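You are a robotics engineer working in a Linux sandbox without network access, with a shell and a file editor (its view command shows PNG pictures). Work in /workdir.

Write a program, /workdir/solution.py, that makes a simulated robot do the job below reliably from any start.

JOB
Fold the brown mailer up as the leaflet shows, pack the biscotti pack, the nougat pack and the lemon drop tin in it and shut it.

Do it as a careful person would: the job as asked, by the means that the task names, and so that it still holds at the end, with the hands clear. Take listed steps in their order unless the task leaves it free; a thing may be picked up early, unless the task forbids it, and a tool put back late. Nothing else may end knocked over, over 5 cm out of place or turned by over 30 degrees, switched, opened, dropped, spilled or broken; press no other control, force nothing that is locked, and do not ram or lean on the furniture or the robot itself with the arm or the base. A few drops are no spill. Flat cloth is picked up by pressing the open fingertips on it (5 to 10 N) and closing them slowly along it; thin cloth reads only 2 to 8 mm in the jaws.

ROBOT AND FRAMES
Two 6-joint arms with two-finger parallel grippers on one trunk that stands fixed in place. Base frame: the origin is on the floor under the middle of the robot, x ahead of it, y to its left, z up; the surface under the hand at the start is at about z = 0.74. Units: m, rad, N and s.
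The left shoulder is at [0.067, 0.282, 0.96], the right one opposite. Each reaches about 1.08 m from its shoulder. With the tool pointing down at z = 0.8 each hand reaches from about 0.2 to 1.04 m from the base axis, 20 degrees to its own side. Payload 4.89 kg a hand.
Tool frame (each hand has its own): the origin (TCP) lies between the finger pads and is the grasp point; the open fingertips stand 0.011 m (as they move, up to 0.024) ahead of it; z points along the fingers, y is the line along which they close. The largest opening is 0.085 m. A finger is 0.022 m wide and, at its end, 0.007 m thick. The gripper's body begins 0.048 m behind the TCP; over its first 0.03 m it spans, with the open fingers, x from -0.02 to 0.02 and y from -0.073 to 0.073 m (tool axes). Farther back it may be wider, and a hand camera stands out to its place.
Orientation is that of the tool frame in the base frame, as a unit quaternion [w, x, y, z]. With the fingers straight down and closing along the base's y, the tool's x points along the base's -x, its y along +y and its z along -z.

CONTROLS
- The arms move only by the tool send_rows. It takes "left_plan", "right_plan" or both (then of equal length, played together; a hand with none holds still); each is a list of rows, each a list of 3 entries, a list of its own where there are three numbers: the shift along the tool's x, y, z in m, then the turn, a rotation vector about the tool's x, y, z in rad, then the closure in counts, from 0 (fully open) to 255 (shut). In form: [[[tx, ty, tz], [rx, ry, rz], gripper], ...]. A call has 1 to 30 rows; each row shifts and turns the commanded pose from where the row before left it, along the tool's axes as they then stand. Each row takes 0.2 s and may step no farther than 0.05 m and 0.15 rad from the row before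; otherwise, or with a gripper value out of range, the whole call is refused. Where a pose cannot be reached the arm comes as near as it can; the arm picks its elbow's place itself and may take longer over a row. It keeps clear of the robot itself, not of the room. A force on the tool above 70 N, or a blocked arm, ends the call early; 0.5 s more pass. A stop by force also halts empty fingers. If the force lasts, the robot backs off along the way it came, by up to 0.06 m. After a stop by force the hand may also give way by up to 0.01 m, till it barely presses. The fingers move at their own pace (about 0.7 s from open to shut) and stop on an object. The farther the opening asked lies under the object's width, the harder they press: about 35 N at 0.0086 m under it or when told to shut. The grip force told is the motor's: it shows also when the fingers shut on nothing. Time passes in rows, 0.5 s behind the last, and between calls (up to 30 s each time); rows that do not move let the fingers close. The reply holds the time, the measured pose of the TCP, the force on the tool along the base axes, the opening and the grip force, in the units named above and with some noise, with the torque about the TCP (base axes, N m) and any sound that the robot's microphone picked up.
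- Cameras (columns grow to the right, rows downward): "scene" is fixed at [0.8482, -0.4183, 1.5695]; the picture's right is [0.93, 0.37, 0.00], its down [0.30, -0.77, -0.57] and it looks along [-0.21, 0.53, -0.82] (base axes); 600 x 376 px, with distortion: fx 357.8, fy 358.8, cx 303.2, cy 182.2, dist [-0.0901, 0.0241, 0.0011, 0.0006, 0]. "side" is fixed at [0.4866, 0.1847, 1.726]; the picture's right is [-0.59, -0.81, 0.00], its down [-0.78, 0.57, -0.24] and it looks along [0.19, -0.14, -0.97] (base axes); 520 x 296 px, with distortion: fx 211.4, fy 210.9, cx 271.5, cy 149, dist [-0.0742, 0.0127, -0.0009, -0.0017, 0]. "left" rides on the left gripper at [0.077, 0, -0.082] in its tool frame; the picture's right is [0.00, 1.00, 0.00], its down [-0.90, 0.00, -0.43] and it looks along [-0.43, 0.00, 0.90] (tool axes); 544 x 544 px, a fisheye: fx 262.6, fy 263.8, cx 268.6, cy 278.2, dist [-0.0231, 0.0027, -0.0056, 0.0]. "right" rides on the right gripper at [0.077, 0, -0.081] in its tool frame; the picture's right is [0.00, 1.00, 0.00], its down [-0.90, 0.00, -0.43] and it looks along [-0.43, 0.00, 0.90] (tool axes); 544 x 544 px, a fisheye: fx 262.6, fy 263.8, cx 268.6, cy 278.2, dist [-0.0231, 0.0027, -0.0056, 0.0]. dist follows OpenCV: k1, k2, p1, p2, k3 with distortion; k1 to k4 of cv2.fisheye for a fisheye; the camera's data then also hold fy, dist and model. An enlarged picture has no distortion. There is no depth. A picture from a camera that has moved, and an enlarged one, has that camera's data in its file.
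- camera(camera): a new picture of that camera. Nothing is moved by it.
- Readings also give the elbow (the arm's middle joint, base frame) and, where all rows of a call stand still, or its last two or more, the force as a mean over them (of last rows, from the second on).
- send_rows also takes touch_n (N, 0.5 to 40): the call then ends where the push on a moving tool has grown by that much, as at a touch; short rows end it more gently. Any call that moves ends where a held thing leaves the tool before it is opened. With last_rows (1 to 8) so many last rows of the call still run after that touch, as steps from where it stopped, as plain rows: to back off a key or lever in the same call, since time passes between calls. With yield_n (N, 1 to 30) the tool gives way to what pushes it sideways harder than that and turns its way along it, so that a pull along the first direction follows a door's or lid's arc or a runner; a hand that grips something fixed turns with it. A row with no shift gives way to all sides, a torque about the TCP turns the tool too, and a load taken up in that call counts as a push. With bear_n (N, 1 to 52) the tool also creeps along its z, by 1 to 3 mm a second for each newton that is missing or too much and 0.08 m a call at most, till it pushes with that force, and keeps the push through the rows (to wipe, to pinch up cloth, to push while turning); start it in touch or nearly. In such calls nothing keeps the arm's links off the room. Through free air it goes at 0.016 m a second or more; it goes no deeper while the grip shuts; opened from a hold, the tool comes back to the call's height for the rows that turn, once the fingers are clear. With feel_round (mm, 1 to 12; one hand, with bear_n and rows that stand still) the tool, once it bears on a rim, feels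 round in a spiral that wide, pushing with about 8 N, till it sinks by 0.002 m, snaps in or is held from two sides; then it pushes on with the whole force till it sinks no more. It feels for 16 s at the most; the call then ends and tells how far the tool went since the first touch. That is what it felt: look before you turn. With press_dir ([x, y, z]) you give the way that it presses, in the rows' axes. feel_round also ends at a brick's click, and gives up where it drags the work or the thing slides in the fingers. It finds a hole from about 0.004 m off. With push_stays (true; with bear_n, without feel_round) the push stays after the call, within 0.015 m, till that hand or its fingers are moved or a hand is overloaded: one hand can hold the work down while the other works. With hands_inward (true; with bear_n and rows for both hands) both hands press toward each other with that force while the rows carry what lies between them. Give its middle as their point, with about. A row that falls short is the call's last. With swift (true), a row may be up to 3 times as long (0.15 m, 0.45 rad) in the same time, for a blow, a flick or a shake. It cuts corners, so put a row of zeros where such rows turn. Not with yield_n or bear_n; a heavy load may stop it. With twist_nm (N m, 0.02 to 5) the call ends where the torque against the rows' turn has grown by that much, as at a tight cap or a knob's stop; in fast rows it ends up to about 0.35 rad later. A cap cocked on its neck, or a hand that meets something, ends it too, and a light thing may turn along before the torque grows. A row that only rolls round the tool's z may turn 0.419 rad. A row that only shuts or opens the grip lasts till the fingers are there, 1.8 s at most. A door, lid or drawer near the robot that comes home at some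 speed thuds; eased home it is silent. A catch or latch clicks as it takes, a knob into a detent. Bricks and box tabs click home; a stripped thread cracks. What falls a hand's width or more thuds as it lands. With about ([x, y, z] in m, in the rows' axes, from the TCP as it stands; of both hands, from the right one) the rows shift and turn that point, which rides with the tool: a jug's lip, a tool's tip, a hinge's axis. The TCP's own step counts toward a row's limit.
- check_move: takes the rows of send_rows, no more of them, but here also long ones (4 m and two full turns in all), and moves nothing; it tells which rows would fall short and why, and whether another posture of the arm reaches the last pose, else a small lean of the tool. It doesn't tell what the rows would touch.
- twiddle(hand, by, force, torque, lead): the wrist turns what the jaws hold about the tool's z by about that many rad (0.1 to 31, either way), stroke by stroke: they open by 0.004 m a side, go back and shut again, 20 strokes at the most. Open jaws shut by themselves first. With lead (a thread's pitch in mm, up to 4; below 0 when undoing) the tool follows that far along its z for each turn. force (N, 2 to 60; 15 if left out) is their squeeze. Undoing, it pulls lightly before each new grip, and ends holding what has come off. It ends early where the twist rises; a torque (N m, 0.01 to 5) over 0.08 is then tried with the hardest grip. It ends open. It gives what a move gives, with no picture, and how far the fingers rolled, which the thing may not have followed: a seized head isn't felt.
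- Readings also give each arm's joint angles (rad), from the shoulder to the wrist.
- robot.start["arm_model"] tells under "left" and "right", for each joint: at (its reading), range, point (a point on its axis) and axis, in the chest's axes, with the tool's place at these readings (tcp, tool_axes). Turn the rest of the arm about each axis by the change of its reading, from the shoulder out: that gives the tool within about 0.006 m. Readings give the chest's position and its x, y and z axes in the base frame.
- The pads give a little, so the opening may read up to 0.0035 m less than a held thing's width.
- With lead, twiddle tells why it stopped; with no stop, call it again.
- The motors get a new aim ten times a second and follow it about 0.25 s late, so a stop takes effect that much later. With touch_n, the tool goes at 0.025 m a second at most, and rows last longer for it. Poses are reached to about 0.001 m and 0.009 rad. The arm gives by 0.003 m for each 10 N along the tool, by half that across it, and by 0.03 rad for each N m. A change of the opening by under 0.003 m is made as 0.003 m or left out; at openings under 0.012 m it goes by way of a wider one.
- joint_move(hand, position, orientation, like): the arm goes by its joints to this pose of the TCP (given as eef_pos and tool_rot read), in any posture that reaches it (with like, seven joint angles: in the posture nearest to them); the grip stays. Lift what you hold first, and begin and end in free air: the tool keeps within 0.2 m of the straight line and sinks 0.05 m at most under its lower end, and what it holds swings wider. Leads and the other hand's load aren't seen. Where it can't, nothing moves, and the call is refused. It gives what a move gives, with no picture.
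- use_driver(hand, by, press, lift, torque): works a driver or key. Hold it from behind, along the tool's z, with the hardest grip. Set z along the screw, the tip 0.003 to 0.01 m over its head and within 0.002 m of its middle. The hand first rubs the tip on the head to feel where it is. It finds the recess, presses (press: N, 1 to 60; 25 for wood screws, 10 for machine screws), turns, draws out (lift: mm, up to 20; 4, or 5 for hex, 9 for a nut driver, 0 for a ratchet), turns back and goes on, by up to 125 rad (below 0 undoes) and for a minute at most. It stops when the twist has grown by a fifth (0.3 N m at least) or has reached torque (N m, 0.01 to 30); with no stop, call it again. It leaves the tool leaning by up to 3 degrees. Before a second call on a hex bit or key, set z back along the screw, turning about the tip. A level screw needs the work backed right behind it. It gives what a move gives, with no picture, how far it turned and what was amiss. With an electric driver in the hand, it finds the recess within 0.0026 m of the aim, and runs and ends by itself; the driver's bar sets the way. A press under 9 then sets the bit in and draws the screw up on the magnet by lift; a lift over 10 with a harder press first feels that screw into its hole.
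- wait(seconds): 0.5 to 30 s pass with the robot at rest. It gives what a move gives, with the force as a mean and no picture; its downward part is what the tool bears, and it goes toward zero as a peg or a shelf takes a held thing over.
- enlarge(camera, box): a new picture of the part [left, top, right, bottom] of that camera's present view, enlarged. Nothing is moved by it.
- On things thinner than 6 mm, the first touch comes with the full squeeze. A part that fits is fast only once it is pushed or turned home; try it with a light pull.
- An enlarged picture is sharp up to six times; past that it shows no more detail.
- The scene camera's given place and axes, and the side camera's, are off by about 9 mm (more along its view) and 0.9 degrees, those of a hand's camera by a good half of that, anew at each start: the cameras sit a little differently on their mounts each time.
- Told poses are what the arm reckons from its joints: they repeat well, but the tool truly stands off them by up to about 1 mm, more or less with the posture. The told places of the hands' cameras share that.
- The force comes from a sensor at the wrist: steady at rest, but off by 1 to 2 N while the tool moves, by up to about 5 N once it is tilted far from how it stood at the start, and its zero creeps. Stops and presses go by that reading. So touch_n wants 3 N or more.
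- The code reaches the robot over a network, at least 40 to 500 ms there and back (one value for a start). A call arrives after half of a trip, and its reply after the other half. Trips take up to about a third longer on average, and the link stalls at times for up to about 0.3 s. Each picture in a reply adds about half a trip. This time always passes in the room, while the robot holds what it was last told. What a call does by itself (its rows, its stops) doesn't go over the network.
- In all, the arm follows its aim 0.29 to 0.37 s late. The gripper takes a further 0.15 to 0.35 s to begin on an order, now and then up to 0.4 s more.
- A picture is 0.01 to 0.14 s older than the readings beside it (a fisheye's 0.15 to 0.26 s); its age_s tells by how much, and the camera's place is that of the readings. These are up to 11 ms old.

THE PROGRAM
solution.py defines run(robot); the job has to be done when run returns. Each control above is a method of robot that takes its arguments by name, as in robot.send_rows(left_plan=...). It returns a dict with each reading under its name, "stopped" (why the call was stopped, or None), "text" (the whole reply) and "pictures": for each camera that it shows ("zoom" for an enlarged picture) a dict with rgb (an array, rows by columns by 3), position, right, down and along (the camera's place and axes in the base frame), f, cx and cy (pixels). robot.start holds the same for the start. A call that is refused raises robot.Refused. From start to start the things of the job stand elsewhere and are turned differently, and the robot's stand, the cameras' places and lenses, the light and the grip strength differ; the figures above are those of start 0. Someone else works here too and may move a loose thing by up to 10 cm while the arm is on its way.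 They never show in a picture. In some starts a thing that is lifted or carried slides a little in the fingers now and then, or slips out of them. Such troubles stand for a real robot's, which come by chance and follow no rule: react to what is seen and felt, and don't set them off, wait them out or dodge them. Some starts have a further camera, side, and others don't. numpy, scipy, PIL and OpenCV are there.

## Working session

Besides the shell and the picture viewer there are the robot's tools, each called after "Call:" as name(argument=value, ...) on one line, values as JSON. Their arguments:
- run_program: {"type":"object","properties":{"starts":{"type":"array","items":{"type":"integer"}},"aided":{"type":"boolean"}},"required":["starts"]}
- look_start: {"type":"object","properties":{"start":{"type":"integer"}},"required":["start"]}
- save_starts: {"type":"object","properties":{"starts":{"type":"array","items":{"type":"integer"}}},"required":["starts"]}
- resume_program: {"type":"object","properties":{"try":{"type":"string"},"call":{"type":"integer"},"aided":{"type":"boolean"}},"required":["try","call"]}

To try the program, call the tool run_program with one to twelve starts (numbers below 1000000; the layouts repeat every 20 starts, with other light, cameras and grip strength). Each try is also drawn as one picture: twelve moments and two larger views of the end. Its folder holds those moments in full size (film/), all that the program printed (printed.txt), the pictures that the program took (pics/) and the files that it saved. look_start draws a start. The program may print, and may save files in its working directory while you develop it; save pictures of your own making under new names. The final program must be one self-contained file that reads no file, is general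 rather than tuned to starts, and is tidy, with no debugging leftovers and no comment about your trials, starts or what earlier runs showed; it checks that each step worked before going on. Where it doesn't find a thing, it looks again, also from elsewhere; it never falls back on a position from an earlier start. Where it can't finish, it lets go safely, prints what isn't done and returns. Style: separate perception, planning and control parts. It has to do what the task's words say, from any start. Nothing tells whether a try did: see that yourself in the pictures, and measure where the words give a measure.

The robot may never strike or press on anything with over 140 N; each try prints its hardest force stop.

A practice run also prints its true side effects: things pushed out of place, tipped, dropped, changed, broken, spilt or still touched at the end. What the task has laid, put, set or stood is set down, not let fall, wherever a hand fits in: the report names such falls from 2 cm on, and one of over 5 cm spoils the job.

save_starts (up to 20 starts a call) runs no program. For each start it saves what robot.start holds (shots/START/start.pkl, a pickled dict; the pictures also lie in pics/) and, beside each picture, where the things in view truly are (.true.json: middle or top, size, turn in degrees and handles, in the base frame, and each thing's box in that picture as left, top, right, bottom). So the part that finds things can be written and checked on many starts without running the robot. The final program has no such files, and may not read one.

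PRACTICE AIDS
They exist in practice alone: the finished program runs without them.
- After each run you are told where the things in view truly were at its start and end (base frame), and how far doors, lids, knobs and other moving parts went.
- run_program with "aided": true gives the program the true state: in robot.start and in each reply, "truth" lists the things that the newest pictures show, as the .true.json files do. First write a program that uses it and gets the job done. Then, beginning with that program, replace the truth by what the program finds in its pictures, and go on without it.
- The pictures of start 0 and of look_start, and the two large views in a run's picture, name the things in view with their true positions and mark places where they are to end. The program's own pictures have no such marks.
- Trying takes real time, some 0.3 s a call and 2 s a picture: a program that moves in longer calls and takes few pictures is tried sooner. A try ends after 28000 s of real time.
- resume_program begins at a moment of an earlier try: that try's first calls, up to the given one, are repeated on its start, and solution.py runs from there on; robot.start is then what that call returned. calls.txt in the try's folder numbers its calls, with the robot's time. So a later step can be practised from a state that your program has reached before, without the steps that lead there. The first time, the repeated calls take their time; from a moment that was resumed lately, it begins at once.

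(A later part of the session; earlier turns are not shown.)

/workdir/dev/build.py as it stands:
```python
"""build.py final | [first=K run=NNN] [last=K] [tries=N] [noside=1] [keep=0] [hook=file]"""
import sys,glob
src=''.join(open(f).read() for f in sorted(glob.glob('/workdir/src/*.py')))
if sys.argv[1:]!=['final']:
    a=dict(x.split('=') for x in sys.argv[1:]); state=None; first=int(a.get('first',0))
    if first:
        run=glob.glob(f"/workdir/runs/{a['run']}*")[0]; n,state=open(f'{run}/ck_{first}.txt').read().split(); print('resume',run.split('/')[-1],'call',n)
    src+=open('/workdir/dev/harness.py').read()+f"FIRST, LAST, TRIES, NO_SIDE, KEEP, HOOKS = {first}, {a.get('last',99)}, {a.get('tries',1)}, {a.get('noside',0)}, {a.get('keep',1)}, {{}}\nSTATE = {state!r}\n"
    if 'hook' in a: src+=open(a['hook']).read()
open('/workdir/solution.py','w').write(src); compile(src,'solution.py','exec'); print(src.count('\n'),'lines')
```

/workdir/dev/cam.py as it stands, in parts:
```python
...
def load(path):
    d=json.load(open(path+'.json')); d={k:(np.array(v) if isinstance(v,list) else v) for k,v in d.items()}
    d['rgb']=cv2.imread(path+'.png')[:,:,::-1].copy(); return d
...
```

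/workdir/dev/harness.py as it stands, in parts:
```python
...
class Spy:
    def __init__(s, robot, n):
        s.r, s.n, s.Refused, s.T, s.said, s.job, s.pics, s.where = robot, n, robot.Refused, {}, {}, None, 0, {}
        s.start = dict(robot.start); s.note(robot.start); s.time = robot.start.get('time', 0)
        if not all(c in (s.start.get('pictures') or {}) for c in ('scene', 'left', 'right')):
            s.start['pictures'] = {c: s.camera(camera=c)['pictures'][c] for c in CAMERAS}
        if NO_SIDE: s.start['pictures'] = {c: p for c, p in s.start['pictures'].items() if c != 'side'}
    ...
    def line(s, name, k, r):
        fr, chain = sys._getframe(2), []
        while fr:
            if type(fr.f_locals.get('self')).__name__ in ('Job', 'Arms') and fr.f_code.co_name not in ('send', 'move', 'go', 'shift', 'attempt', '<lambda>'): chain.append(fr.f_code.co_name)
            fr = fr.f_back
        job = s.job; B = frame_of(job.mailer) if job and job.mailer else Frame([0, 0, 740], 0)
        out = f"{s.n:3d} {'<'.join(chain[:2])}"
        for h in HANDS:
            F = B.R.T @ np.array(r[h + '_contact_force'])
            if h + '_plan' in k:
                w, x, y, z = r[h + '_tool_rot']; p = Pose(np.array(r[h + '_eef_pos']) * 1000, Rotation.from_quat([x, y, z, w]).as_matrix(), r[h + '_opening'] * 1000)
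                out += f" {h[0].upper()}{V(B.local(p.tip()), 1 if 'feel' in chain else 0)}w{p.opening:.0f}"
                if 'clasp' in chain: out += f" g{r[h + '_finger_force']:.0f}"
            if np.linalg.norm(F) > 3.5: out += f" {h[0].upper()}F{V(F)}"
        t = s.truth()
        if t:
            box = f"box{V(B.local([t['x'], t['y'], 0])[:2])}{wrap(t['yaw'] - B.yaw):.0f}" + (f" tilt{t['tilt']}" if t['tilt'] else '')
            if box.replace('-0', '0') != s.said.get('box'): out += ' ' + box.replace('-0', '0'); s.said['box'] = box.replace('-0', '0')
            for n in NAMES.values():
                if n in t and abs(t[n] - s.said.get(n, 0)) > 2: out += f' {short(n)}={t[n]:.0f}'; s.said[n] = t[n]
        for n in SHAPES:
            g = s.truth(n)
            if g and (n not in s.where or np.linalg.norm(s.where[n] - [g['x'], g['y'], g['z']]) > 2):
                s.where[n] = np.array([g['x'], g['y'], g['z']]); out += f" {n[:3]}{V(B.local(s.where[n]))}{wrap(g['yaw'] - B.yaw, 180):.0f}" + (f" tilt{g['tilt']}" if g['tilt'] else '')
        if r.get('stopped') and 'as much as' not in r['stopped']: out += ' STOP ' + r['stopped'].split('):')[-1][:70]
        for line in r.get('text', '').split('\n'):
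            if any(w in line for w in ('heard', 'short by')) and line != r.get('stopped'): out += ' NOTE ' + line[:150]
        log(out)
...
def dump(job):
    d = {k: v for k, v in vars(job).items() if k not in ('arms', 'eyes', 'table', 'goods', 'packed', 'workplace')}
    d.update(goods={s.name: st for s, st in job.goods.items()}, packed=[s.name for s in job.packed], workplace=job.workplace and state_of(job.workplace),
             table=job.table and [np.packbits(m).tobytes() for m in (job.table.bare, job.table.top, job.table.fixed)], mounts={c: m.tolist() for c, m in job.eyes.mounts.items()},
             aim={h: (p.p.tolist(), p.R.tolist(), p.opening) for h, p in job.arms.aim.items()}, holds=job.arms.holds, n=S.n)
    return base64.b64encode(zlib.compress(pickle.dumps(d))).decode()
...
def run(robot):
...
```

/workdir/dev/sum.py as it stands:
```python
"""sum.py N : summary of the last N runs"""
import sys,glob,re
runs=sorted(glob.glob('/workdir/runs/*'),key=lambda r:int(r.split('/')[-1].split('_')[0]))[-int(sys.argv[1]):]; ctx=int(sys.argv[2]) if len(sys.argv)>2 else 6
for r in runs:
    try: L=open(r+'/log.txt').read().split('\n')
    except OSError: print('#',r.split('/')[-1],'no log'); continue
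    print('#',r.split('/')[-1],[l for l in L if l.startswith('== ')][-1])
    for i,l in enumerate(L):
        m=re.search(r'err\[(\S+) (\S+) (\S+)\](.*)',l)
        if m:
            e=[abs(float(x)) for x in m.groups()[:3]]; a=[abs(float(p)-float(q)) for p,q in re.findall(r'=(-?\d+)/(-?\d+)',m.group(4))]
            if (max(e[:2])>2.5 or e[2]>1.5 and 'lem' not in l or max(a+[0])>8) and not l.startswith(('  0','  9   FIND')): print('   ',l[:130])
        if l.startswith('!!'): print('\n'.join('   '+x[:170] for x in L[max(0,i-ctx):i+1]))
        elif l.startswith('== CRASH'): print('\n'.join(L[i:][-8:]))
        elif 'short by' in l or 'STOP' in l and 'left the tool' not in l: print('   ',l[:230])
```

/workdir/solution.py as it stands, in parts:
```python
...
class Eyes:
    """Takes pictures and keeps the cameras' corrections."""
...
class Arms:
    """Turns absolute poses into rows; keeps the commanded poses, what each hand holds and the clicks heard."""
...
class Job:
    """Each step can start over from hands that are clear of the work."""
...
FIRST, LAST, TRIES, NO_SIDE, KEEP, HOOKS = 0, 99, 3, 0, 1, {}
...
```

Call:
run_program(starts=[12,15,7,3], aided=true)

```text
start 12: the program ran to its end; ended at 0 s after 0 calls; force stops 0; side effects: none; picture: runs/054_start12/film.png
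truly, at the start (base frame, m): brown mailer middle [0.589, 0.145, 0.741], turned -87.0 degrees; biscotti pack middle [0.762, 0.471, 0.751], turned -133.0 degrees; brown mailer inside top [0.593, 0.145, 0.743], turned -87.0 degrees; nougat pack middle [0.606, 0.496, 0.749], turned -27.0 degrees; lemon drop tin middle [0.714, -0.056, 0.75], turned 91.0 degrees; brown mailer right inner wall middle [0.599, -0.046, 0.741], turned to 0.0 degrees (shut 90.0, open 0.0); brown mailer right wall top middle [0.597, -0.015, 0.741], turned to 0.0 degrees (shut 90.0, open 0.0); brown mailer right outer wall middle [0.596, 0.018, 0.741], turned to -0.0 degrees (shut 90.0, open 0.0); brown mailer right front ear middle [0.514, 0.023, 0.741], turned to -0.0 degrees (shut 90.0, open 0.0); brown mailer right back ear middle [0.677, 0.031, 0.741], turned to 0.0 degrees (shut 90.0, open 0.0); brown mailer left inner wall middle [0.58, 0.336, 0.741], turned to 0.0 degrees (shut 90.0, open 0.0); brown mailer left wall top middle [0.582, 0.305, 0.741], turned to 0.0 degrees (shut 90.0, open 0.0); brown mailer right lid wing middle [0.76, 0.045, 0.741], turned to 0.0 degrees (shut 90.0, open 0.0); brown mailer left outer wall middle [0.583, 0.272, 0.741], turned to -0.0 degrees (shut 90.0, open 0.0); brown mailer left back ear middle [0.665, 0.268, 0.741], turned to 0.0 degrees (shut 90.0, open 0.0); brown mailer front wall middle [0.507, 0.141, 0.741], turned to -0.0 degrees (shut 90.0, open 0.0)
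truly, at the end (base frame, m): brown mailer middle [0.589, 0.145, 0.741], turned -87.0 degrees; biscotti pack middle [0.762, 0.471, 0.751], turned -133.0 degrees; brown mailer inside top [0.593, 0.145, 0.743], turned -87.0 degrees; nougat pack middle [0.606, 0.496, 0.749], turned -27.0 degrees; lemon drop tin middle [0.714, -0.056, 0.75], turned 91.0 degrees; brown mailer right inner wall middle [0.599, -0.046, 0.741], turned to 0.0 degrees (shut 90.0, open 0.0); brown mailer right wall top middle [0.597, -0.015, 0.741], turned to 0.0 degrees (shut 90.0, open 0.0); brown mailer right outer wall middle [0.596, 0.018, 0.741], turned to -0.0 degrees (shut 90.0, open 0.0); brown mailer right front ear middle [0.514, 0.023, 0.741], turned to -0.0 degrees (shut 90.0, open 0.0); brown mailer right back ear middle [0.677, 0.031, 0.741], turned to 0.0 degrees (shut 90.0, open 0.0); brown mailer left inner wall middle [0.58, 0.336, 0.741], turned to 0.0 degrees (shut 90.0, open 0.0); brown mailer left wall top middle [0.582, 0.305, 0.741], turned to 0.0 degrees (shut 90.0, open 0.0); brown mailer right lid wing middle [0.76, 0.045, 0.741], turned to 0.0 degrees (shut 90.0, open 0.0); brown mailer left outer wall middle [0.583, 0.272, 0.741], turned to -0.0 degrees (shut 90.0, open 0.0); brown mailer left back ear middle [0.665, 0.268, 0.741], turned to 0.0 degrees (shut 90.0, open 0.0); brown mailer front wall middle [0.507, 0.141, 0.741], turned to -0.0 degrees (shut 90.0, open 0.0)
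truly, parts that move: brown mailer right inner wall turns from 90 (shut) to 0 (open) degrees: 0 at the start, 0 to 0 on the way, 0 at the end; brown mailer right wall top turns from 90 (shut) to 0 (open) degrees: 0 at the start, 0 to 0 on the way, 0 at the end; brown mailer right outer wall turns from 90 (shut) to 0 (open) degrees: -0 at the start, -0 to -0 on the way, -0 at the end; brown mailer right front ear turns from 90 (shut) to 0 (open) degrees: -0 at the start, -0 to -0 on the way, -0 at the end; brown mailer right back ear turns from 90 (shut) to 0 (open) degrees: 0 at the start, 0 to 0 on the way, 0 at the end; brown mailer left inner wall turns from 90 (shut) to 0 (open) degrees: 0 at the start, 0 to 0 on the way, 0 at the end; brown mailer left wall top turns from 90 (shut) to 0 (open) degrees: 0 at the start, 0 to 0 on the way, 0 at the end; brown mailer right lid wing turns from 90 (shut) to 0 (open) degrees: 0 at the start, 0 to 0 on the way, 0 at the end

start 15: the program ran to its end; ended at 0 s after 0 calls; force stops 0; side effects: none; picture: runs/054_start15/film.png
truly, at the start (base frame, m): brown mailer middle [0.473, -0.095, 0.741], turned -105.0 degrees; biscotti pack middle [0.702, 0.121, 0.751], turned -148.0 degrees; brown mailer inside top [0.477, -0.096, 0.743], turned -105.0 degrees; nougat pack middle [0.598, 0.169, 0.749], turned -84.0 degrees; lemon drop tin middle [0.701, -0.291, 0.75], turned 170.0 degrees; brown mailer left inner wall middle [0.523, 0.09, 0.741], turned to 0.0 degrees (shut 90.0, open 0.0); brown mailer left wall top middle [0.515, 0.059, 0.741], turned to 0.0 degrees (shut 90.0, open 0.0); brown mailer left outer wall middle [0.506, 0.028, 0.741], turned to -0.0 degrees (shut 90.0, open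 0.0); brown mailer left back ear middle [0.583, -0.002, 0.741], turned to 0.0 degrees (shut 90.0, open 0.0); brown mailer left front ear middle [0.425, 0.041, 0.741], turned to -0.0 degrees (shut 90.0, open 0.0); brown mailer right lid wing middle [0.604, -0.243, 0.741], turned to 0.0 degrees (shut 90.0, open 0.0); brown mailer right back ear middle [0.521, -0.231, 0.741], turned to 0.0 degrees (shut 90.0, open 0.0); brown mailer right inner wall middle [0.423, -0.28, 0.741], turned to 0.0 degrees (shut 90.0, open 0.0); brown mailer right wall top middle [0.431, -0.249, 0.741], turned to 0.0 degrees (shut 90.0, open 0.0); brown mailer left lid wing middle [0.661, -0.034, 0.741], turned to 0.0 degrees (shut 90.0, open 0.0); brown mailer right outer wall middle [0.44, -0.218, 0.741], turned to -0.0 degrees (shut 90.0, open 0.0)
truly, at the end (base frame, m): brown mailer middle [0.473, -0.095, 0.741], turned -105.0 degrees; biscotti pack middle [0.702, 0.121, 0.751], turned -148.0 degrees; brown mailer inside top [0.477, -0.096, 0.743], turned -105.0 degrees; nougat pack middle [0.598, 0.169, 0.749], turned -84.0 degrees; lemon drop tin middle [0.701, -0.291, 0.75], turned 170.0 degrees; brown mailer left inner wall middle [0.523, 0.09, 0.741], turned to 0.0 degrees (shut 90.0, open 0.0); brown mailer left wall top middle [0.515, 0.059, 0.741], turned to 0.0 degrees (shut 90.0, open 0.0); brown mailer left outer wall middle [0.506, 0.028, 0.741], turned to -0.0 degrees (shut 90.0, open 0.0); brown mailer left back ear middle [0.583, -0.002, 0.741], turned to 0.0 degrees (shut 90.0, open 0.0); brown mailer left front ear middle [0.425, 0.041, 0.741], turned to -0.0 degrees (shut 90.0, open 0.0); brown mailer right lid wing middle [0.604, -0.243, 0.741], turned to 0.0 degrees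 (shut 90.0, open 0.0); brown mailer right back ear middle [0.521, -0.231, 0.741], turned to 0.0 degrees (shut 90.0, open 0.0); brown mailer right inner wall middle [0.423, -0.28, 0.741], turned to 0.0 degrees (shut 90.0, open 0.0); brown mailer right wall top middle [0.431, -0.249, 0.741], turned to 0.0 degrees (shut 90.0, open 0.0); brown mailer left lid wing middle [0.661, -0.034, 0.741], turned to 0.0 degrees (shut 90.0, open 0.0); brown mailer right outer wall middle [0.44, -0.218, 0.741], turned to -0.0 degrees (shut 90.0, open 0.0)
truly, parts that move: brown mailer left inner wall turns from 90 (shut) to 0 (open) degrees: 0 at the start, 0 to 0 on the way, 0 at the end; brown mailer left wall top turns from 90 (shut) to 0 (open) degrees: 0 at the start, 0 to 0 on the way, 0 at the end; brown mailer left outer wall turns from 90 (shut) to 0 (open) degrees: -0 at the start, -0 to -0 on the way, -0 at the end; brown mailer left back ear turns from 90 (shut) to 0 (open) degrees: 0 at the start, 0 to 0 on the way, 0 at the end; brown mailer left front ear turns from 90 (shut) to 0 (open) degrees: -0 at the start, -0 to -0 on the way, -0 at the end; brown mailer right lid wing turns from 90 (shut) to 0 (open) degrees: 0 at the start, 0 to 0 on the way, 0 at the end; brown mailer right back ear turns from 90 (shut) to 0 (open) degrees: 0 at the start, 0 to 0 on the way, 0 at the end; brown mailer right inner wall turns from 90 (shut) to 0 (open) degrees: 0 at the start, 0 to 0 on the way, 0 at the end

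start 7: the program ran to its end; ended at 0 s after 0 calls; force stops 0; side effects: none; picture: runs/054_start7/film.png
truly, at the start (base frame, m): brown mailer middle [0.612, 0.142, 0.741], turned 70.0 degrees; biscotti pack middle [0.596, 0.422, 0.751], turned -11.0 degrees; brown mailer inside top [0.608, 0.143, 0.743], turned 70.0 degrees; nougat pack middle [0.469, 0.418, 0.749], turned 94.0 degrees; lemon drop tin middle [0.513, -0.133, 0.75], turned 115.0 degrees; brown mailer left outer wall middle [0.569, 0.022, 0.741], turned to -0.0 degrees (shut 90.0, open 0.0); brown mailer left wall top middle [0.558, -0.009, 0.741], turned to 0.0 degrees (shut 90.0, open 0.0); brown mailer left inner wall middle [0.547, -0.038, 0.741], turned to 0.0 degrees (shut 90.0, open 0.0); brown mailer left back ear middle [0.495, 0.058, 0.741], turned to 0.0 degrees (shut 90.0, open 0.0); brown mailer left front ear middle [0.649, 0.003, 0.741], turned to -0.0 degrees (shut 90.0, open 0.0); brown mailer back wall middle [0.533, 0.17, 0.741], turned to -0.0 degrees (shut 90.0, open 0.0); brown mailer left lid wing middle [0.42, 0.096, 0.741], turned to 0.0 degrees (shut 90.0, open 0.0); brown mailer front wall middle [0.69, 0.114, 0.741], turned to 0.0 degrees (shut 90.0, open 0.0); brown mailer lid middle [0.457, 0.197, 0.741], turned to -0.0 degrees (shut 90.0, open 0.0); leaflet middle [0.882, 0.062, 0.873], turned -87.0 degrees; brown mailer right outer wall middle [0.655, 0.262, 0.741], turned to -0.0 degrees (shut 90.0, open 0.0)
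truly, at the end (base frame, m): brown mailer middle [0.612, 0.142, 0.741], turned 70.0 degrees; biscotti pack middle [0.596, 0.422, 0.751], turned -11.0 degrees; brown mailer inside top [0.608, 0.143, 0.743], turned 70.0 degrees; nougat pack middle [0.469, 0.418, 0.749], turned 94.0 degrees; lemon drop tin middle [0.513, -0.133, 0.75], turned 115.0 degrees; brown mailer left outer wall middle [0.569, 0.022, 0.741], turned to -0.0 degrees (shut 90.0, open 0.0); brown mailer left wall top middle [0.558, -0.009, 0.741], turned to 0.0 degrees (shut 90.0, open 0.0); brown mailer left inner wall middle [0.547, -0.038, 0.741], turned to 0.0 degrees (shut 90.0, open 0.0); brown mailer left back ear middle [0.495, 0.058, 0.741], turned to 0.0 degrees (shut 90.0, open 0.0); brown mailer left front ear middle [0.649, 0.003, 0.741], turned to -0.0 degrees (shut 90.0, open 0.0); brown mailer back wall middle [0.533, 0.17, 0.741], turned to -0.0 degrees (shut 90.0, open 0.0); brown mailer left lid wing middle [0.42, 0.096, 0.741], turned to 0.0 degrees (shut 90.0, open 0.0); brown mailer front wall middle [0.69, 0.114, 0.741], turned to 0.0 degrees (shut 90.0, open 0.0); brown mailer lid middle [0.457, 0.197, 0.741], turned to -0.0 degrees (shut 90.0, open 0.0); leaflet middle [0.882, 0.062, 0.873], turned -87.0 degrees; brown mailer right outer wall middle [0.655, 0.262, 0.741], turned to -0.0 degrees (shut 90.0, open 0.0)
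truly, parts that move: brown mailer left outer wall turns from 90 (shut) to 0 (open) degrees: -0 at the start, -0 to -0 on the way, -0 at the end; brown mailer left wall top turns from 90 (shut) to 0 (open) degrees: 0 at the start, 0 to 0 on the way, 0 at the end; brown mailer left inner wall turns from 90 (shut) to 0 (open) degrees: 0 at the start, 0 to 0 on the way, 0 at the end; brown mailer left back ear turns from 90 (shut) to 0 (open) degrees: 0 at the start, 0 to 0 on the way, 0 at the end; brown mailer left front ear turns from 90 (shut) to 0 (open) degrees: -0 at the start, -0 to -0 on the way, -0 at the end; brown mailer back wall turns from 90 (shut) to 0 (open) degrees: -0 at the start, -0 to -0 on the way, -0 at the end; brown mailer left lid wing turns from 90 (shut) to 0 (open) degrees: 0 at the start, 0 to 0 on the way, 0 at the end; brown mailer front wall turns from 90 (shut) to 0 (open) degrees: 0 at the start, 0 to 0 on the way, 0 at the end

start 3: the program ran to its end; ended at 0 s after 0 calls; force stops 0; side effects: none; picture: runs/054_start3/film.png
truly, at the start (base frame, m): brown mailer middle [0.543, 0.061, 0.741], turned -61.0 degrees; biscotti pack middle [0.453, 0.393, 0.751], turned -165.0 degrees; brown mailer inside top [0.546, 0.063, 0.743], turned -61.0 degrees; nougat pack middle [0.59, 0.364, 0.749], turned -154.0 degrees; lemon drop tin middle [0.591, -0.251, 0.75], turned 14.0 degrees; brown mailer right inner wall middle [0.635, -0.107, 0.741], turned to 0.0 degrees (shut 90.0, open 0.0); brown mailer right wall top middle [0.62, -0.079, 0.741], turned to 0.0 degrees (shut 90.0, open 0.0); brown mailer right outer wall middle [0.604, -0.051, 0.741], turned to -0.0 degrees (shut 90.0, open 0.0); brown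 mailer right front ear middle [0.528, -0.083, 0.741], turned to -0.0 degrees (shut 90.0, open 0.0); brown mailer right back ear middle [0.671, -0.004, 0.741], turned to 0.0 degrees (shut 90.0, open 0.0); brown mailer front wall middle [0.47, 0.021, 0.741], turned to 0.0 degrees (shut 90.0, open 0.0); brown mailer left lid wing middle [0.635, 0.235, 0.741], turned to 0.0 degrees (shut 90.0, open 0.0); brown mailer left back ear middle [0.557, 0.204, 0.741], turned to 0.0 degrees (shut 90.0, open 0.0); brown mailer right lid wing middle [0.74, 0.045, 0.741], turned to 0.0 degrees (shut 90.0, open 0.0); brown mailer back wall middle [0.616, 0.101, 0.741], turned to -0.0 degrees (shut 90.0, open 0.0); brown mailer left inner wall middle [0.451, 0.229, 0.741], turned to 0.0 degrees (shut 90.0, open 0.0)
truly, at the end (base frame, m): brown mailer middle [0.543, 0.061, 0.741], turned -61.0 degrees; biscotti pack middle [0.453, 0.393, 0.751], turned -165.0 degrees; brown mailer inside top [0.546, 0.063, 0.743], turned -61.0 degrees; nougat pack middle [0.59, 0.364, 0.749], turned -154.0 degrees; lemon drop tin middle [0.591, -0.251, 0.75], turned 14.0 degrees; brown mailer right inner wall middle [0.635, -0.107, 0.741], turned to 0.0 degrees (shut 90.0, open 0.0); brown mailer right wall top middle [0.62, -0.079, 0.741], turned to 0.0 degrees (shut 90.0, open 0.0); brown mailer right outer wall middle [0.604, -0.051, 0.741], turned to -0.0 degrees (shut 90.0, open 0.0); brown mailer right front ear middle [0.528, -0.083, 0.741], turned to -0.0 degrees (shut 90.0, open 0.0); brown mailer right back ear middle [0.671, -0.004, 0.741], turned to 0.0 degrees (shut 90.0, open 0.0); brown mailer front wall middle [0.47, 0.021, 0.741], turned to 0.0 degrees (shut 90.0, open 0.0);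 brown mailer left lid wing middle [0.635, 0.235, 0.741], turned to 0.0 degrees (shut 90.0, open 0.0); brown mailer left back ear middle [0.557, 0.204, 0.741], turned to 0.0 degrees (shut 90.0, open 0.0); brown mailer right lid wing middle [0.74, 0.045, 0.741], turned to 0.0 degrees (shut 90.0, open 0.0); brown mailer back wall middle [0.616, 0.101, 0.741], turned to -0.0 degrees (shut 90.0, open 0.0); brown mailer left inner wall middle [0.451, 0.229, 0.741], turned to 0.0 degrees (shut 90.0, open 0.0)
truly, parts that move: brown mailer right inner wall turns from 90 (shut) to 0 (open) degrees: 0 at the start, 0 to 0 on the way, 0 at the end; brown mailer right wall top turns from 90 (shut) to 0 (open) degrees: 0 at the start, 0 to 0 on the way, 0 at the end; brown mailer right outer wall turns from 90 (shut) to 0 (open) degrees: -0 at the start, -0 to -0 on the way, -0 at the end; brown mailer right front ear turns from 90 (shut) to 0 (open) degrees: -0 at the start, -0 to -0 on the way, -0 at the end; brown mailer right back ear turns from 90 (shut) to 0 (open) degrees: 0 at the start, 0 to 0 on the way, 0 at the end; brown mailer front wall turns from 90 (shut) to 0 (open) degrees: 0 at the start, 0 to 0 on the way, 0 at the end; brown mailer left lid wing turns from 90 (shut) to 0 (open) degrees: 0 at the start, 0 to 0 on the way, 0 at the end; brown mailer left back ear turns from 90 (shut) to 0 (open) degrees: 0 at the start, 0 to 0 on the way, 0 at the end
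```

```bash
cd /workdir; python3 dev/sum.py 4 7
```

```text
# 054_start7 == CRASH Traceback (most recent call last):
    open(f'ck_{k}.txt', 'w').write(f'{S.n} ' + dump(job)); log(f'== {k} {what} (call {S.n}, {S.time:.0f} s)')
                                               ~~~~^^^^^
  File "solution.py", line 1716, in dump
    return base64.b64encode(zlib.compress(pickle.dumps(d))).decode()
                                          ~~~~~~~~~~~~^^^
_pickle.PicklingError: Can't pickle <class '<run_path>.Trouble'>: import of module '<run_path>' failed


# 054_start15 == CRASH Traceback (most recent call last):
    open(f'ck_{k}.txt', 'w').write(f'{S.n} ' + dump(job)); log(f'== {k} {what} (call {S.n}, {S.time:.0f} s)')
                                               ~~~~^^^^^
  File "solution.py", line 1716, in dump
    return base64.b64encode(zlib.compress(pickle.dumps(d))).decode()
                                          ~~~~~~~~~~~~^^^
_pickle.PicklingError: Can't pickle <class '<run_path>.Trouble'>: import of module '<run_path>' failed


# 054_start3 == CRASH Traceback (most recent call last):
    open(f'ck_{k}.txt', 'w').write(f'{S.n} ' + dump(job)); log(f'== {k} {what} (call {S.n}, {S.time:.0f} s)')
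                                               ~~~~^^^^^
  File "solution.py", line 1716, in dump
    return base64.b64encode(zlib.compress(pickle.dumps(d))).decode()
                                          ~~~~~~~~~~~~^^^
_pickle.PicklingError: Can't pickle <class '<run_path>.Trouble'>: import of module '<run_path>' failed


# 054_start12 == CRASH Traceback (most recent call last):
    open(f'ck_{k}.txt', 'w').write(f'{S.n} ' + dump(job)); log(f'== {k} {what} (call {S.n}, {S.time:.0f} s)')
                                               ~~~~^^^^^
  File "solution.py", line 1716, in dump
    return base64.b64encode(zlib.compress(pickle.dumps(d))).decode()
                                          ~~~~~~~~~~~~^^^
_pickle.PicklingError: Can't pickle <class '<run_path>.Trouble'>: import of module '<run_path>' failed
```

```bash
cd /workdir && sed -i "s/if k not in ('arms', 'eyes', 'table'/if k not in ('faults', 'arms', 'eyes', 'table'/" dev/harness.py && cat > dev/smoke.py <<'E'
"""smoke.py [start] [p] : runs solution.py against a kinematic fake with stubbed vision; p = chance of a fault a call"""
import sys,pickle,os,random,json,glob
src=open('/workdir/solution.py').read(); os.makedirs('/tmp/smoke',exist_ok=True); os.chdir('/tmp/smoke'); exec(src)
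s=int((sys.argv[1:] or [12])[0]); P=float((sys.argv[2:] or [0])[0]); KEEP=0; random.seed(s)
T={t['name'].replace('brown ',''):t for f in glob.glob(f'/workdir/shots/{s}/pics/*.true.json') for t in json.load(open(f))['things']}
class Fake:
    class Refused(Exception): pass
    start=pickle.load(open(f'/workdir/shots/{s}/start.pkl','rb')); r={**start,'stopped':None,'text':'heard: click, click','pictures':{}}; n=0
    def send_rows(f,left_plan=None,right_plan=None,**o):
        f.r=r=dict(f.r); f.n+=1
        for h,plan in (('left',left_plan),('right',right_plan)):
            if plan is None: continue
            assert 1<=len(plan)<=30; w,x,y,z=r[h+'_tool_rot']; R=Rotation.from_quat([x,y,z,w]); p=np.array(r[h+'_eef_pos'])
            for t,v,g in plan: assert np.linalg.norm(t)<=.05 and np.linalg.norm(v)<=.15; p=p+R.apply(t); R=R*Rotation.from_rotvec(v)
            x,y,z,w=R.as_quat(); r[h+'_tool_rot']=[w,x,y,z]; r[h+'_eef_pos']=p.tolist(); r[h+'_opening']=max(.005,.085*(1-g/255)); r[h+'_finger_force']=10 if g>120 else 0
        r['stopped']='force passed its limit' if random.random()<P else None
        return r
    def wait(f,seconds): return f.r
    def camera(f,camera): return {'pictures':{camera:f.start['pictures'][camera]}}
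    def enlarge(f,camera,box): return {'pictures':{'zoom':f.start['pictures'][camera]}}
_V,_c=View,{}
View=lambda p,m:_c.get(id(p)) or _c.setdefault(id(p),_V(p,m))
follow=lambda sh,st,v,a:dict(st)
find=lambda sh,v,z,r:dict(x=T[sh.name]['centre'][0]*1000,y=T[sh.name]['centre'][1]*1000,z=z,yaw=T[sh.name]['yaw'])
confirm=lambda sh,st,v,**k:dict(st)
shares=lambda *a:np.array([1000.,0])
Eyes.calibrate=lambda e,b,v,c:b
Arms.feel=lambda a,h,d:740.
_init=Job.__init__
def init(j,r): _init(j,r); j.faults=(Trouble,)
Job.__init__=init
f=Fake(); run(f); L=open('log.txt').read() if 'HARNESS' in src else ''; sys.stdout.write(f'{f.n} calls '+L[L.rfind('\n== '):][-900:])
E
python3 dev/build.py tries=3 && time python3 dev/smoke.py 12 && python3 dev/smoke.py 7 0.02 | tail -12
```

```text
1743 lines
286 calls 
== END (call 493, 0 s)
While trying to fold the left ears in: a hand ran into something.
While trying to roll and lock the right wall: a hand ran into something.
While trying to pack the biscotti pack: a hand ran into something.
While trying to pack the nougat pack: a hand ran into something.
While trying to pack the nougat pack: the nougat pack slipped from the left hand.
While trying to shut the lid: a hand ran into something.
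344 calls 
== END (call 598, 0 s)
real	0m1.177s
user	0m1.282s
sys	0m0.091s
```

Call:
run_program(starts=[12,15,7], aided=true)

```text
start 12: the program ran to its end; ended at 468 s after 265 calls; force stops 0; side effects: none; picture: runs/055_start12/film.png
truly, at the start (base frame, m): brown mailer middle [0.589, 0.145, 0.741], turned -87.0 degrees; biscotti pack middle [0.762, 0.471, 0.751], turned -133.0 degrees; brown mailer inside top [0.593, 0.145, 0.743], turned -87.0 degrees; nougat pack middle [0.606, 0.496, 0.749], turned -27.0 degrees; lemon drop tin middle [0.714, -0.056, 0.75], turned 91.0 degrees; brown mailer right inner wall middle [0.599, -0.046, 0.741], turned to 0.0 degrees (shut 90.0, open 0.0); brown mailer right wall top middle [0.597, -0.015, 0.741], turned to 0.0 degrees (shut 90.0, open 0.0); brown mailer right outer wall middle [0.596, 0.018, 0.741], turned to -0.0 degrees (shut 90.0, open 0.0); brown mailer right front ear middle [0.514, 0.023, 0.741], turned to -0.0 degrees (shut 90.0, open 0.0); brown mailer right back ear middle [0.677, 0.031, 0.741], turned to 0.0 degrees (shut 90.0, open 0.0); brown mailer left inner wall middle [0.58, 0.336, 0.741], turned to 0.0 degrees (shut 90.0, open 0.0); brown mailer left wall top middle [0.582, 0.305, 0.741], turned to 0.0 degrees (shut 90.0, open 0.0); brown mailer right lid wing middle [0.76, 0.045, 0.741], turned to 0.0 degrees (shut 90.0, open 0.0); brown mailer left outer wall middle [0.583, 0.272, 0.741], turned to -0.0 degrees (shut 90.0, open 0.0); brown mailer left back ear middle [0.665, 0.268, 0.741], turned to 0.0 degrees (shut 90.0, open 0.0); brown mailer front wall middle [0.507, 0.141, 0.741], turned to -0.0 degrees (shut 90.0, open 0.0)
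truly, at the end (base frame, m): brown mailer middle [0.649, -0.002, 0.787], turned -100.0 degrees; biscotti pack middle [0.762, 0.471, 0.751], turned -133.0 degrees; brown mailer inside top [0.652, -0.002, 0.785], turned -100.0 degrees; nougat pack middle [0.606, 0.496, 0.749], turned -27.0 degrees; lemon drop tin middle [0.797, -0.304, 0.75], turned 0.0 degrees; brown mailer left front ear middle [0.662, 0.116, 0.849], turned to 1.4 degrees (shut 90.0, open 0.0); brown mailer left inner wall middle [0.682, 0.187, 0.787], turned to -0.0 degrees (shut 90.0, open 0.0); brown mailer left wall top middle [0.676, 0.156, 0.787], turned to 0.0 degrees (shut 90.0, open 0.0); brown mailer right inner wall middle [0.617, -0.191, 0.787], turned to -0.0 degrees (shut 90.0, open 0.0); brown mailer left outer wall middle [0.671, 0.124, 0.787], turned to 0.2 degrees (shut 90.0, open 0.0); brown mailer right front ear middle [0.64, -0.097, 0.831], turned to 88.0 degrees (shut 90.0, open 0.0); brown mailer right wall top middle [0.622, -0.159, 0.787], turned to 0.0 degrees (shut 90.0, open 0.0); brown mailer right outer wall middle [0.628, -0.127, 0.787], turned to 0.1 degrees (shut 90.0, open 0.0); brown mailer right back ear middle [0.689, -0.107, 0.765], turned to 84.7 degrees (shut 90.0, open 0.0); brown mailer right lid wing middle [0.769, -0.132, 0.742], turned to -0.0 degrees (shut 90.0, open 0.0); brown mailer left back ear middle [0.725, 0.106, 0.742], turned to -0.0 degrees (shut 90.0, open 0.0)
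truly, parts that move: brown mailer right inner wall turns from 90 (shut) to 0 (open) degrees: 0 at the start, 0 to 0 on the way, -0 at the end; brown mailer right wall top turns from 90 (shut) to 0 (open) degrees: 0 at the start, 0 to 0 on the way, 0 at the end; brown mailer right outer wall turns from 90 (shut) to 0 (open) degrees: -0 at the start, -0 to 0.6 on the way, 0.1 at the end; brown mailer right front ear turns from 90 (shut) to 0 (open) degrees: -0 at the start, -8.5 to 149.8 on the way, 88 at the end; brown mailer right back ear turns from 90 (shut) to 0 (open) degrees: 0 at the start, -1.4 to 144.5 on the way, 84.7 at the end; brown mailer left inner wall turns from 90 (shut) to 0 (open) degrees: 0 at the start, 0 to 0 on the way, -0 at the end; brown mailer left wall top turns from 90 (shut) to 0 (open) degrees: 0 at the start, 0 to 0 on the way, 0 at the end; brown mailer right lid wing turns from 90 (shut) to 0 (open) degrees: 0 at the start, 0 to 0 on the way, -0 at the end
While trying to fold the left ears in: a pose is out of reach.
While trying to fold the left ears in: a pose is out of reach.
While trying to fold the left ears in: a pose is out of reach.

start 15: the program ran to its end; ended at 119 s after 84 calls; force stops 0; side effects: none; picture: runs/055_start15/film.png
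truly, at the start (base frame, m): brown mailer middle [0.473, -0.095, 0.741], turned -105.0 degrees; biscotti pack middle [0.702, 0.121, 0.751], turned -148.0 degrees; brown mailer inside top [0.477, -0.096, 0.743], turned -105.0 degrees; nougat pack middle [0.598, 0.169, 0.749], turned -84.0 degrees; lemon drop tin middle [0.701, -0.291, 0.75], turned 170.0 degrees; brown mailer left inner wall middle [0.523, 0.09, 0.741], turned to 0.0 degrees (shut 90.0, open 0.0); brown mailer left wall top middle [0.515, 0.059, 0.741], turned to 0.0 degrees (shut 90.0, open 0.0); brown mailer left outer wall middle [0.506, 0.028, 0.741], turned to -0.0 degrees (shut 90.0, open 0.0); brown mailer left back ear middle [0.583, -0.002, 0.741], turned to 0.0 degrees (shut 90.0, open 0.0); brown mailer left front ear middle [0.425, 0.041, 0.741], turned to -0.0 degrees (shut 90.0, open 0.0); brown mailer right lid wing middle [0.604, -0.243, 0.741], turned to 0.0 degrees (shut 90.0, open 0.0); brown mailer right back ear middle [0.521, -0.231, 0.741], turned to 0.0 degrees (shut 90.0, open 0.0); brown mailer right inner wall middle [0.423, -0.28, 0.741], turned to 0.0 degrees (shut 90.0, open 0.0); brown mailer right wall top middle [0.431, -0.249, 0.741], turned to 0.0 degrees (shut 90.0, open 0.0); brown mailer left lid wing middle [0.661, -0.034, 0.741], turned to 0.0 degrees (shut 90.0, open 0.0); brown mailer right outer wall middle [0.44, -0.218, 0.741], turned to -0.0 degrees (shut 90.0, open 0.0)
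truly, at the end (base frame, m): brown mailer middle [0.473, -0.095, 0.741], turned -105.0 degrees; biscotti pack middle [0.7, 0.276, 0.751], turned 91.0 degrees; brown mailer inside top [0.477, -0.096, 0.743], turned -105.0 degrees; nougat pack middle [0.589, 0.206, 0.749], turned -64.0 degrees; lemon drop tin middle [0.701, -0.291, 0.75], turned 170.0 degrees; brown mailer right inner wall middle [0.423, -0.28, 0.741], turned to 0.0 degrees (shut 90.0, open 0.0); brown mailer right wall top middle [0.431, -0.249, 0.741], turned to 0.0 degrees (shut 90.0, open 0.0); brown mailer left inner wall middle [0.523, 0.09, 0.741], turned to 0.0 degrees (shut 90.0, open 0.0); brown mailer left front ear middle [0.425, 0.041, 0.741], turned to -0.0 degrees (shut 90.0, open 0.0); brown mailer left wall top middle [0.515, 0.059, 0.741], turned to 0.0 degrees (shut 90.0, open 0.0); brown mailer right outer wall middle [0.44, -0.218, 0.741], turned to -0.0 degrees (shut 90.0, open 0.0); brown mailer right back ear middle [0.521, -0.231, 0.741], turned to 0.0 degrees (shut 90.0, open 0.0); brown mailer left outer wall middle [0.506, 0.028, 0.741], turned to -0.0 degrees (shut 90.0, open 0.0); brown mailer right front ear middle [0.363, -0.188, 0.741], turned to -0.0 degrees (shut 90.0, open 0.0); brown mailer right lid wing middle [0.604, -0.243, 0.741], turned to 0.0 degrees (shut 90.0, open 0.0); brown mailer left back ear middle [0.583, -0.002, 0.741], turned to 0.0 degrees (shut 90.0, open 0.0)
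truly, parts that move: brown mailer left inner wall turns from 90 (shut) to 0 (open) degrees: 0 at the start, 0 to 0 on the way, 0 at the end; brown mailer left wall top turns from 90 (shut) to 0 (open) degrees: 0 at the start, 0 to 0 on the way, 0 at the end; brown mailer left outer wall turns from 90 (shut) to 0 (open) degrees: -0 at the start, -0 to -0 on the way, -0 at the end; brown mailer left back ear turns from 90 (shut) to 0 (open) degrees: 0 at the start, 0 to 0 on the way, 0 at the end; brown mailer left front ear turns from 90 (shut) to 0 (open) degrees: -0 at the start, -0 to -0 on the way, -0 at the end; brown mailer right lid wing turns from 90 (shut) to 0 (open) degrees: 0 at the start, 0 to 0 on the way, 0 at the end; brown mailer right back ear turns from 90 (shut) to 0 (open) degrees: 0 at the start, 0 to 0 on the way, 0 at the end; brown mailer right inner wall turns from 90 (shut) to 0 (open) degrees: 0 at the start, 0 to 0 on the way, 0 at the end
While trying to bring the blank to the workplace: the biscotti pack slipped from the left hand.
While trying to bring the blank to the workplace: the biscotti pack slipped from the left hand.
While trying to bring the blank to the workplace: the nougat pack slipped from the left hand.

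start 7: the program ran to its end; ended at 747 s after 525 calls; force stops 0; side effects: none; picture: runs/055_start7/film.png
truly, at the start (base frame, m): brown mailer middle [0.612, 0.142, 0.741], turned 70.0 degrees; biscotti pack middle [0.596, 0.422, 0.751], turned -11.0 degrees; brown mailer inside top [0.608, 0.143, 0.743], turned 70.0 degrees; nougat pack middle [0.469, 0.418, 0.749], turned 94.0 degrees; lemon drop tin middle [0.513, -0.133, 0.75], turned 115.0 degrees; brown mailer left outer wall middle [0.569, 0.022, 0.741], turned to -0.0 degrees (shut 90.0, open 0.0); brown mailer left wall top middle [0.558, -0.009, 0.741], turned to 0.0 degrees (shut 90.0, open 0.0); brown mailer left inner wall middle [0.547, -0.038, 0.741], turned to 0.0 degrees (shut 90.0, open 0.0); brown mailer left back ear middle [0.495, 0.058, 0.741], turned to 0.0 degrees (shut 90.0, open 0.0); brown mailer left front ear middle [0.649, 0.003, 0.741], turned to -0.0 degrees (shut 90.0, open 0.0); brown mailer back wall middle [0.533, 0.17, 0.741], turned to -0.0 degrees (shut 90.0, open 0.0); brown mailer left lid wing middle [0.42, 0.096, 0.741], turned to 0.0 degrees (shut 90.0, open 0.0); brown mailer front wall middle [0.69, 0.114, 0.741], turned to 0.0 degrees (shut 90.0, open 0.0); brown mailer lid middle [0.457, 0.197, 0.741], turned to -0.0 degrees (shut 90.0, open 0.0); leaflet middle [0.882, 0.062, 0.873], turned -87.0 degrees; brown mailer right outer wall middle [0.655, 0.262, 0.741], turned to -0.0 degrees (shut 90.0, open 0.0)
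truly, at the end (base frame, m): brown mailer middle [0.489, 0.0, 0.741], turned -89.0 degrees; biscotti pack middle [0.487, 0.023, 0.754], turned -89.0 degrees; brown mailer inside top [0.493, 0.0, 0.743], turned -89.0 degrees; nougat pack middle [0.486, 0.025, 0.774], turned 91.0 degrees; lemon drop tin middle [0.489, -0.059, 0.753], turned 117.0 degrees; brown mailer right wall top middle [0.491, -0.096, 0.799], turned to 92.6 degrees (shut 90.0, open 0.0); brown mailer left wall top middle [0.487, 0.095, 0.799], turned to 93.5 degrees (shut 90.0, open 0.0); brown mailer right front ear middle [0.46, -0.096, 0.769], turned to 89.5 degrees (shut 90.0, open 0.0); brown mailer right outer wall middle [0.491, -0.099, 0.771], turned to 89.5 degrees (shut 90.0, open 0.0); brown mailer left outer wall middle [0.486, 0.098, 0.771], turned to 89.5 degrees (shut 90.0, open 0.0); brown mailer left front ear middle [0.456, 0.094, 0.769], turned to 89.5 degrees (shut 90.0, open 0.0); brown mailer right lid wing middle [0.492, -0.088, 0.776], turned to 89.8 degrees (shut 90.0, open 0.0); brown mailer left lid wing middle [0.487, 0.087, 0.776], turned to 88.9 degrees (shut 90.0, open 0.0); brown mailer right inner wall middle [0.491, -0.092, 0.771], turned to 86.7 degrees (shut 90.0, open 0.0); brown mailer left inner wall middle [0.487, 0.091, 0.771], turned to 85.8 degrees (shut 90.0, open 0.0); brown mailer left back ear middle [0.516, 0.095, 0.769], turned to 89.5 degrees (shut 90.0, open 0.0)
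truly, parts that move: brown mailer left outer wall turns from 90 (shut) to 0 (open) degrees: -0 at the start, -5.4 to 90.4 on the way, 89.5 at the end; brown mailer left wall top turns from 90 (shut) to 0 (open) degrees: 0 at the start, -1.6 to 98.2 on the way, 93.5 at the end; brown mailer left inner wall turns from 90 (shut) to 0 (open) degrees: 0 at the start, -1.1 to 106.5 on the way, 85.8 at the end; brown mailer left back ear turns from 90 (shut) to 0 (open) degrees: 0 at the start, -0.8 to 145.5 on the way, 89.5 at the end; brown mailer left front ear turns from 90 (shut) to 0 (open) degrees: -0 at the start, -7 to 147 on the way, 89.5 at the end; brown mailer back wall turns from 90 (shut) to 0 (open) degrees: -0 at the start, -0 to 91.2 on the way, 91.2 at the end; brown mailer left lid wing turns from 90 (shut) to 0 (open) degrees: 0 at the start, 0 to 149.8 on the way, 88.9 at the end; brown mailer front wall turns from 90 (shut) to 0 (open) degrees: 0 at the start, 0 to 139.8 on the way, 89.2 at the end
```

```bash
cd /workdir; python3 dev/sum.py 3 7
```

```text
# 055_start12 == FAILED 5
    187   LOOK mai err[-0.6 -1.0 0.1] f=12/89 b=55/55 bare0.01 0.9s
    188 take_front<fold_ears R[52 -89 12]w40 NOTE right hand out of reach, approached as far as the arm can: row 10 (row 10: joint 4 at its end (1 is at the shoulder); short by 0.005 m and 0.052 rad)
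   177 wait<push_flap
   178 push_flap<fold_ears R[177 -28 85]w0 box[1 1]0 RfE=88
   182   LOOK mai err[-0.6 -0.8 0.1] b=55/55 RbE=85/85 RfE=83/88 bare0.01 1.1s
   == 5 fold the left ears in (call 182, 325 s)
   183 arrive<travel R[69 -54 98]w40
   187   LOOK mai err[-0.6 -1.0 0.1] f=12/89 b=55/55 bare0.01 0.9s
   188 take_front<fold_ears R[52 -89 12]w40 NOTE right hand out of reach, approached as far as the arm can: row 10 (row 10: joint 4 at its end (1 is at the shoulder); short 
   !! While trying to fold the left ears in: a pose is out of reach.
    189 let_go R[52 -95 14]w40 NOTE right hand out of reach, approached as far as the arm can: row 1 (row 1: joint 4 at its end (1 is at the shoulder); short by 0.008 m and 0.0 rad)
    196   LOOK mai err[-0.3 -0.8 0.1] f=-67/84 b=55/55 bare0.01 0.9s
    220   LOOK mai err[8.6 52.9 0.1] bare0.79 0.7s
    225   LOOK mai err[1.3 -20.9 0.2] bare0.55 0.7s
    230   LOOK mai err[17.0 70.2 23.3] bare0.45 0.9s
    253   LOOK mai err[14.1 146.6 45.4] bare0.45 0.8s
    254 arrive<travel L[-124 71 275]w64 R[102 20 274]w64 box[-114 -93]-45 tilt57 NOTE right hand out of reach, approached as far as the arm can: row 8 (row 8: joint 3 at its end (1 is at the shoulder); short by 0.022 m and 0.07 rad)
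   245 set_down<put_aside R[285 16 5]w46 lem[285 17 -0]77
   246 grip<set_down R[285 16 6]w52
   247 set_down<put_aside R[285 16 81]w52
   248   CONF lem err[-1.0 0.1 0.3]
   249 arrive<travel L[-119 76 73]w64 R[119 77 73]w64
   253   LOOK mai err[14.1 146.6 45.4] bare0.45 0.8s
   254 arrive<travel L[-124 71 275]w64 R[102 20 274]w64 box[-114 -93]-45 tilt57 NOTE right hand out of reach, approached as far as the arm can: row 8 (row 8: joint 3 at its 
   !! While trying to fold the left ears in: a pose is out of reach.
    259   LOOK mai err[-20.4 123.3 47.9] f=1/84 b=93/57 bare0.43 1.3s
    260 arrive<travel L[-147 92 273]w64 R[144 1 273]w64 box[-78 -98]-48 tilt57 NOTE right hand out of reach, approached as far as the arm can: row 8 (row 8: joint 3 at its end (1 is at the shoulder); short by 0.008 m and 0.0 rad)
   249 arrive<travel L[-119 76 73]w64 R[119 77 73]w64
   253   LOOK mai err[14.1 146.6 45.4] bare0.45 0.8s
   254 arrive<travel L[-124 71 275]w64 R[102 20 274]w64 box[-114 -93]-45 tilt57 NOTE right hand out of reach, approached as far as the arm can: row 8 (row 8: joint 3 at its 
   !! While trying to fold the left ears in: a pose is out of reach.
   255 arrive<travel L[-227 112 200]w85 R[181 -177 200]w85
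   259   LOOK mai err[-20.4 123.3 47.9] f=1/84 b=93/57 bare0.43 1.3s
   260 arrive<travel L[-147 92 273]w64 R[144 1 273]w64 box[-78 -98]-48 tilt57 NOTE right hand out of reach, approached as far as the arm can: row 8 (row 8: joint 3 at its en
   !! While trying to fold the left ears in: a pose is out of reach.
    265   LOOK mai err[-19.7 122.8 48.0] f=3/84 b=92/57 bare0.44 1.0s
# 055_start7 == END (call 525, 746 s)
      2   FIND mai err[4.8 -0.5 0.4] 0.6s
     11   FIND mai err[2.9 2.6 -0.2] 0.7s
    208   LOOK mai err[-0.7 -0.9 0.3] b=52/53 RbE=84/84 RfE=78/88 bare0.01 1.0s
    299   LOOK mai err[-2.6 -0.6 0.3] f=87/88 Lout=1/0 bare0.03 1.2s
    436   CONF lem err[2.9 0.0 -0.4]
    442   CONF lem err[3.3 -0.9 1.8]
    525   LOOK mai err[-0.6 -1.7 0.3] lid=126/91 bare0.01 0.8s
# 055_start15 == FAILED 1
    18   CONF bis err[0.6 0.0 0.4]
    19 arrive<travel L[-269 165 42]w70
    20 pick<set_up L[-269 164 12]w70
    22 grip<clasp L[-269 164 6]w42 g0
    23 grip<clasp L[-269 165 5]w38 g8
    24 pick<set_up L[-269 164 21]w38 bis[-268 164 16]-43
    25 arrive<travel L[-317 151 37]w35 bis[-295 157 -0]-64 STOP  the held thing left the tool; the commanded pose is now the measured 
   !! While trying to bring the blank to the workplace: the biscotti pack slipped from the left hand.
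    36   CONF bis err[0.2 -0.4 -0.3]
    37 arrive<travel L[-295 157 41]w70
    38 pick<set_up L[-294 157 11]w70
    40 grip<clasp L[-294 157 5]w42 g0
    41 grip<clasp L[-294 157 5]w38 g8
    42 pick<set_up L[-295 158 21]w38 bis[-294 157 16]-64
    43 arrive<travel L[-365 137 37]w35 bis[-336 146 -0]83 STOP  the held thing left the tool; the commanded pose is now the measured 
   !! While trying to bring the blank to the workplace: the biscotti pack slipped from the left hand.
     49   FIND bis err[-0.6 1.1 -2.2] 0.3s
    71   CONF nou err[-0.2 1.1 0.4]
    72 arrive<travel L[-289 51 41]w62
    73 pick<set_up L[-289 51 11]w62
    75 grip<clasp L[-289 51 6]w35 g0
    76 grip<clasp L[-289 51 6]w29 g8
    77 pick<set_up L[-289 51 22]w29 nou[-288 51 16]21
    78 arrive<travel L[-350 16 37]w27 nou[-322 32 -0]41 STOP  the held thing left the tool; the commanded pose is now the measured 
   !! While trying to bring the blank to the workplace: the nougat pack slipped from the left hand.
```

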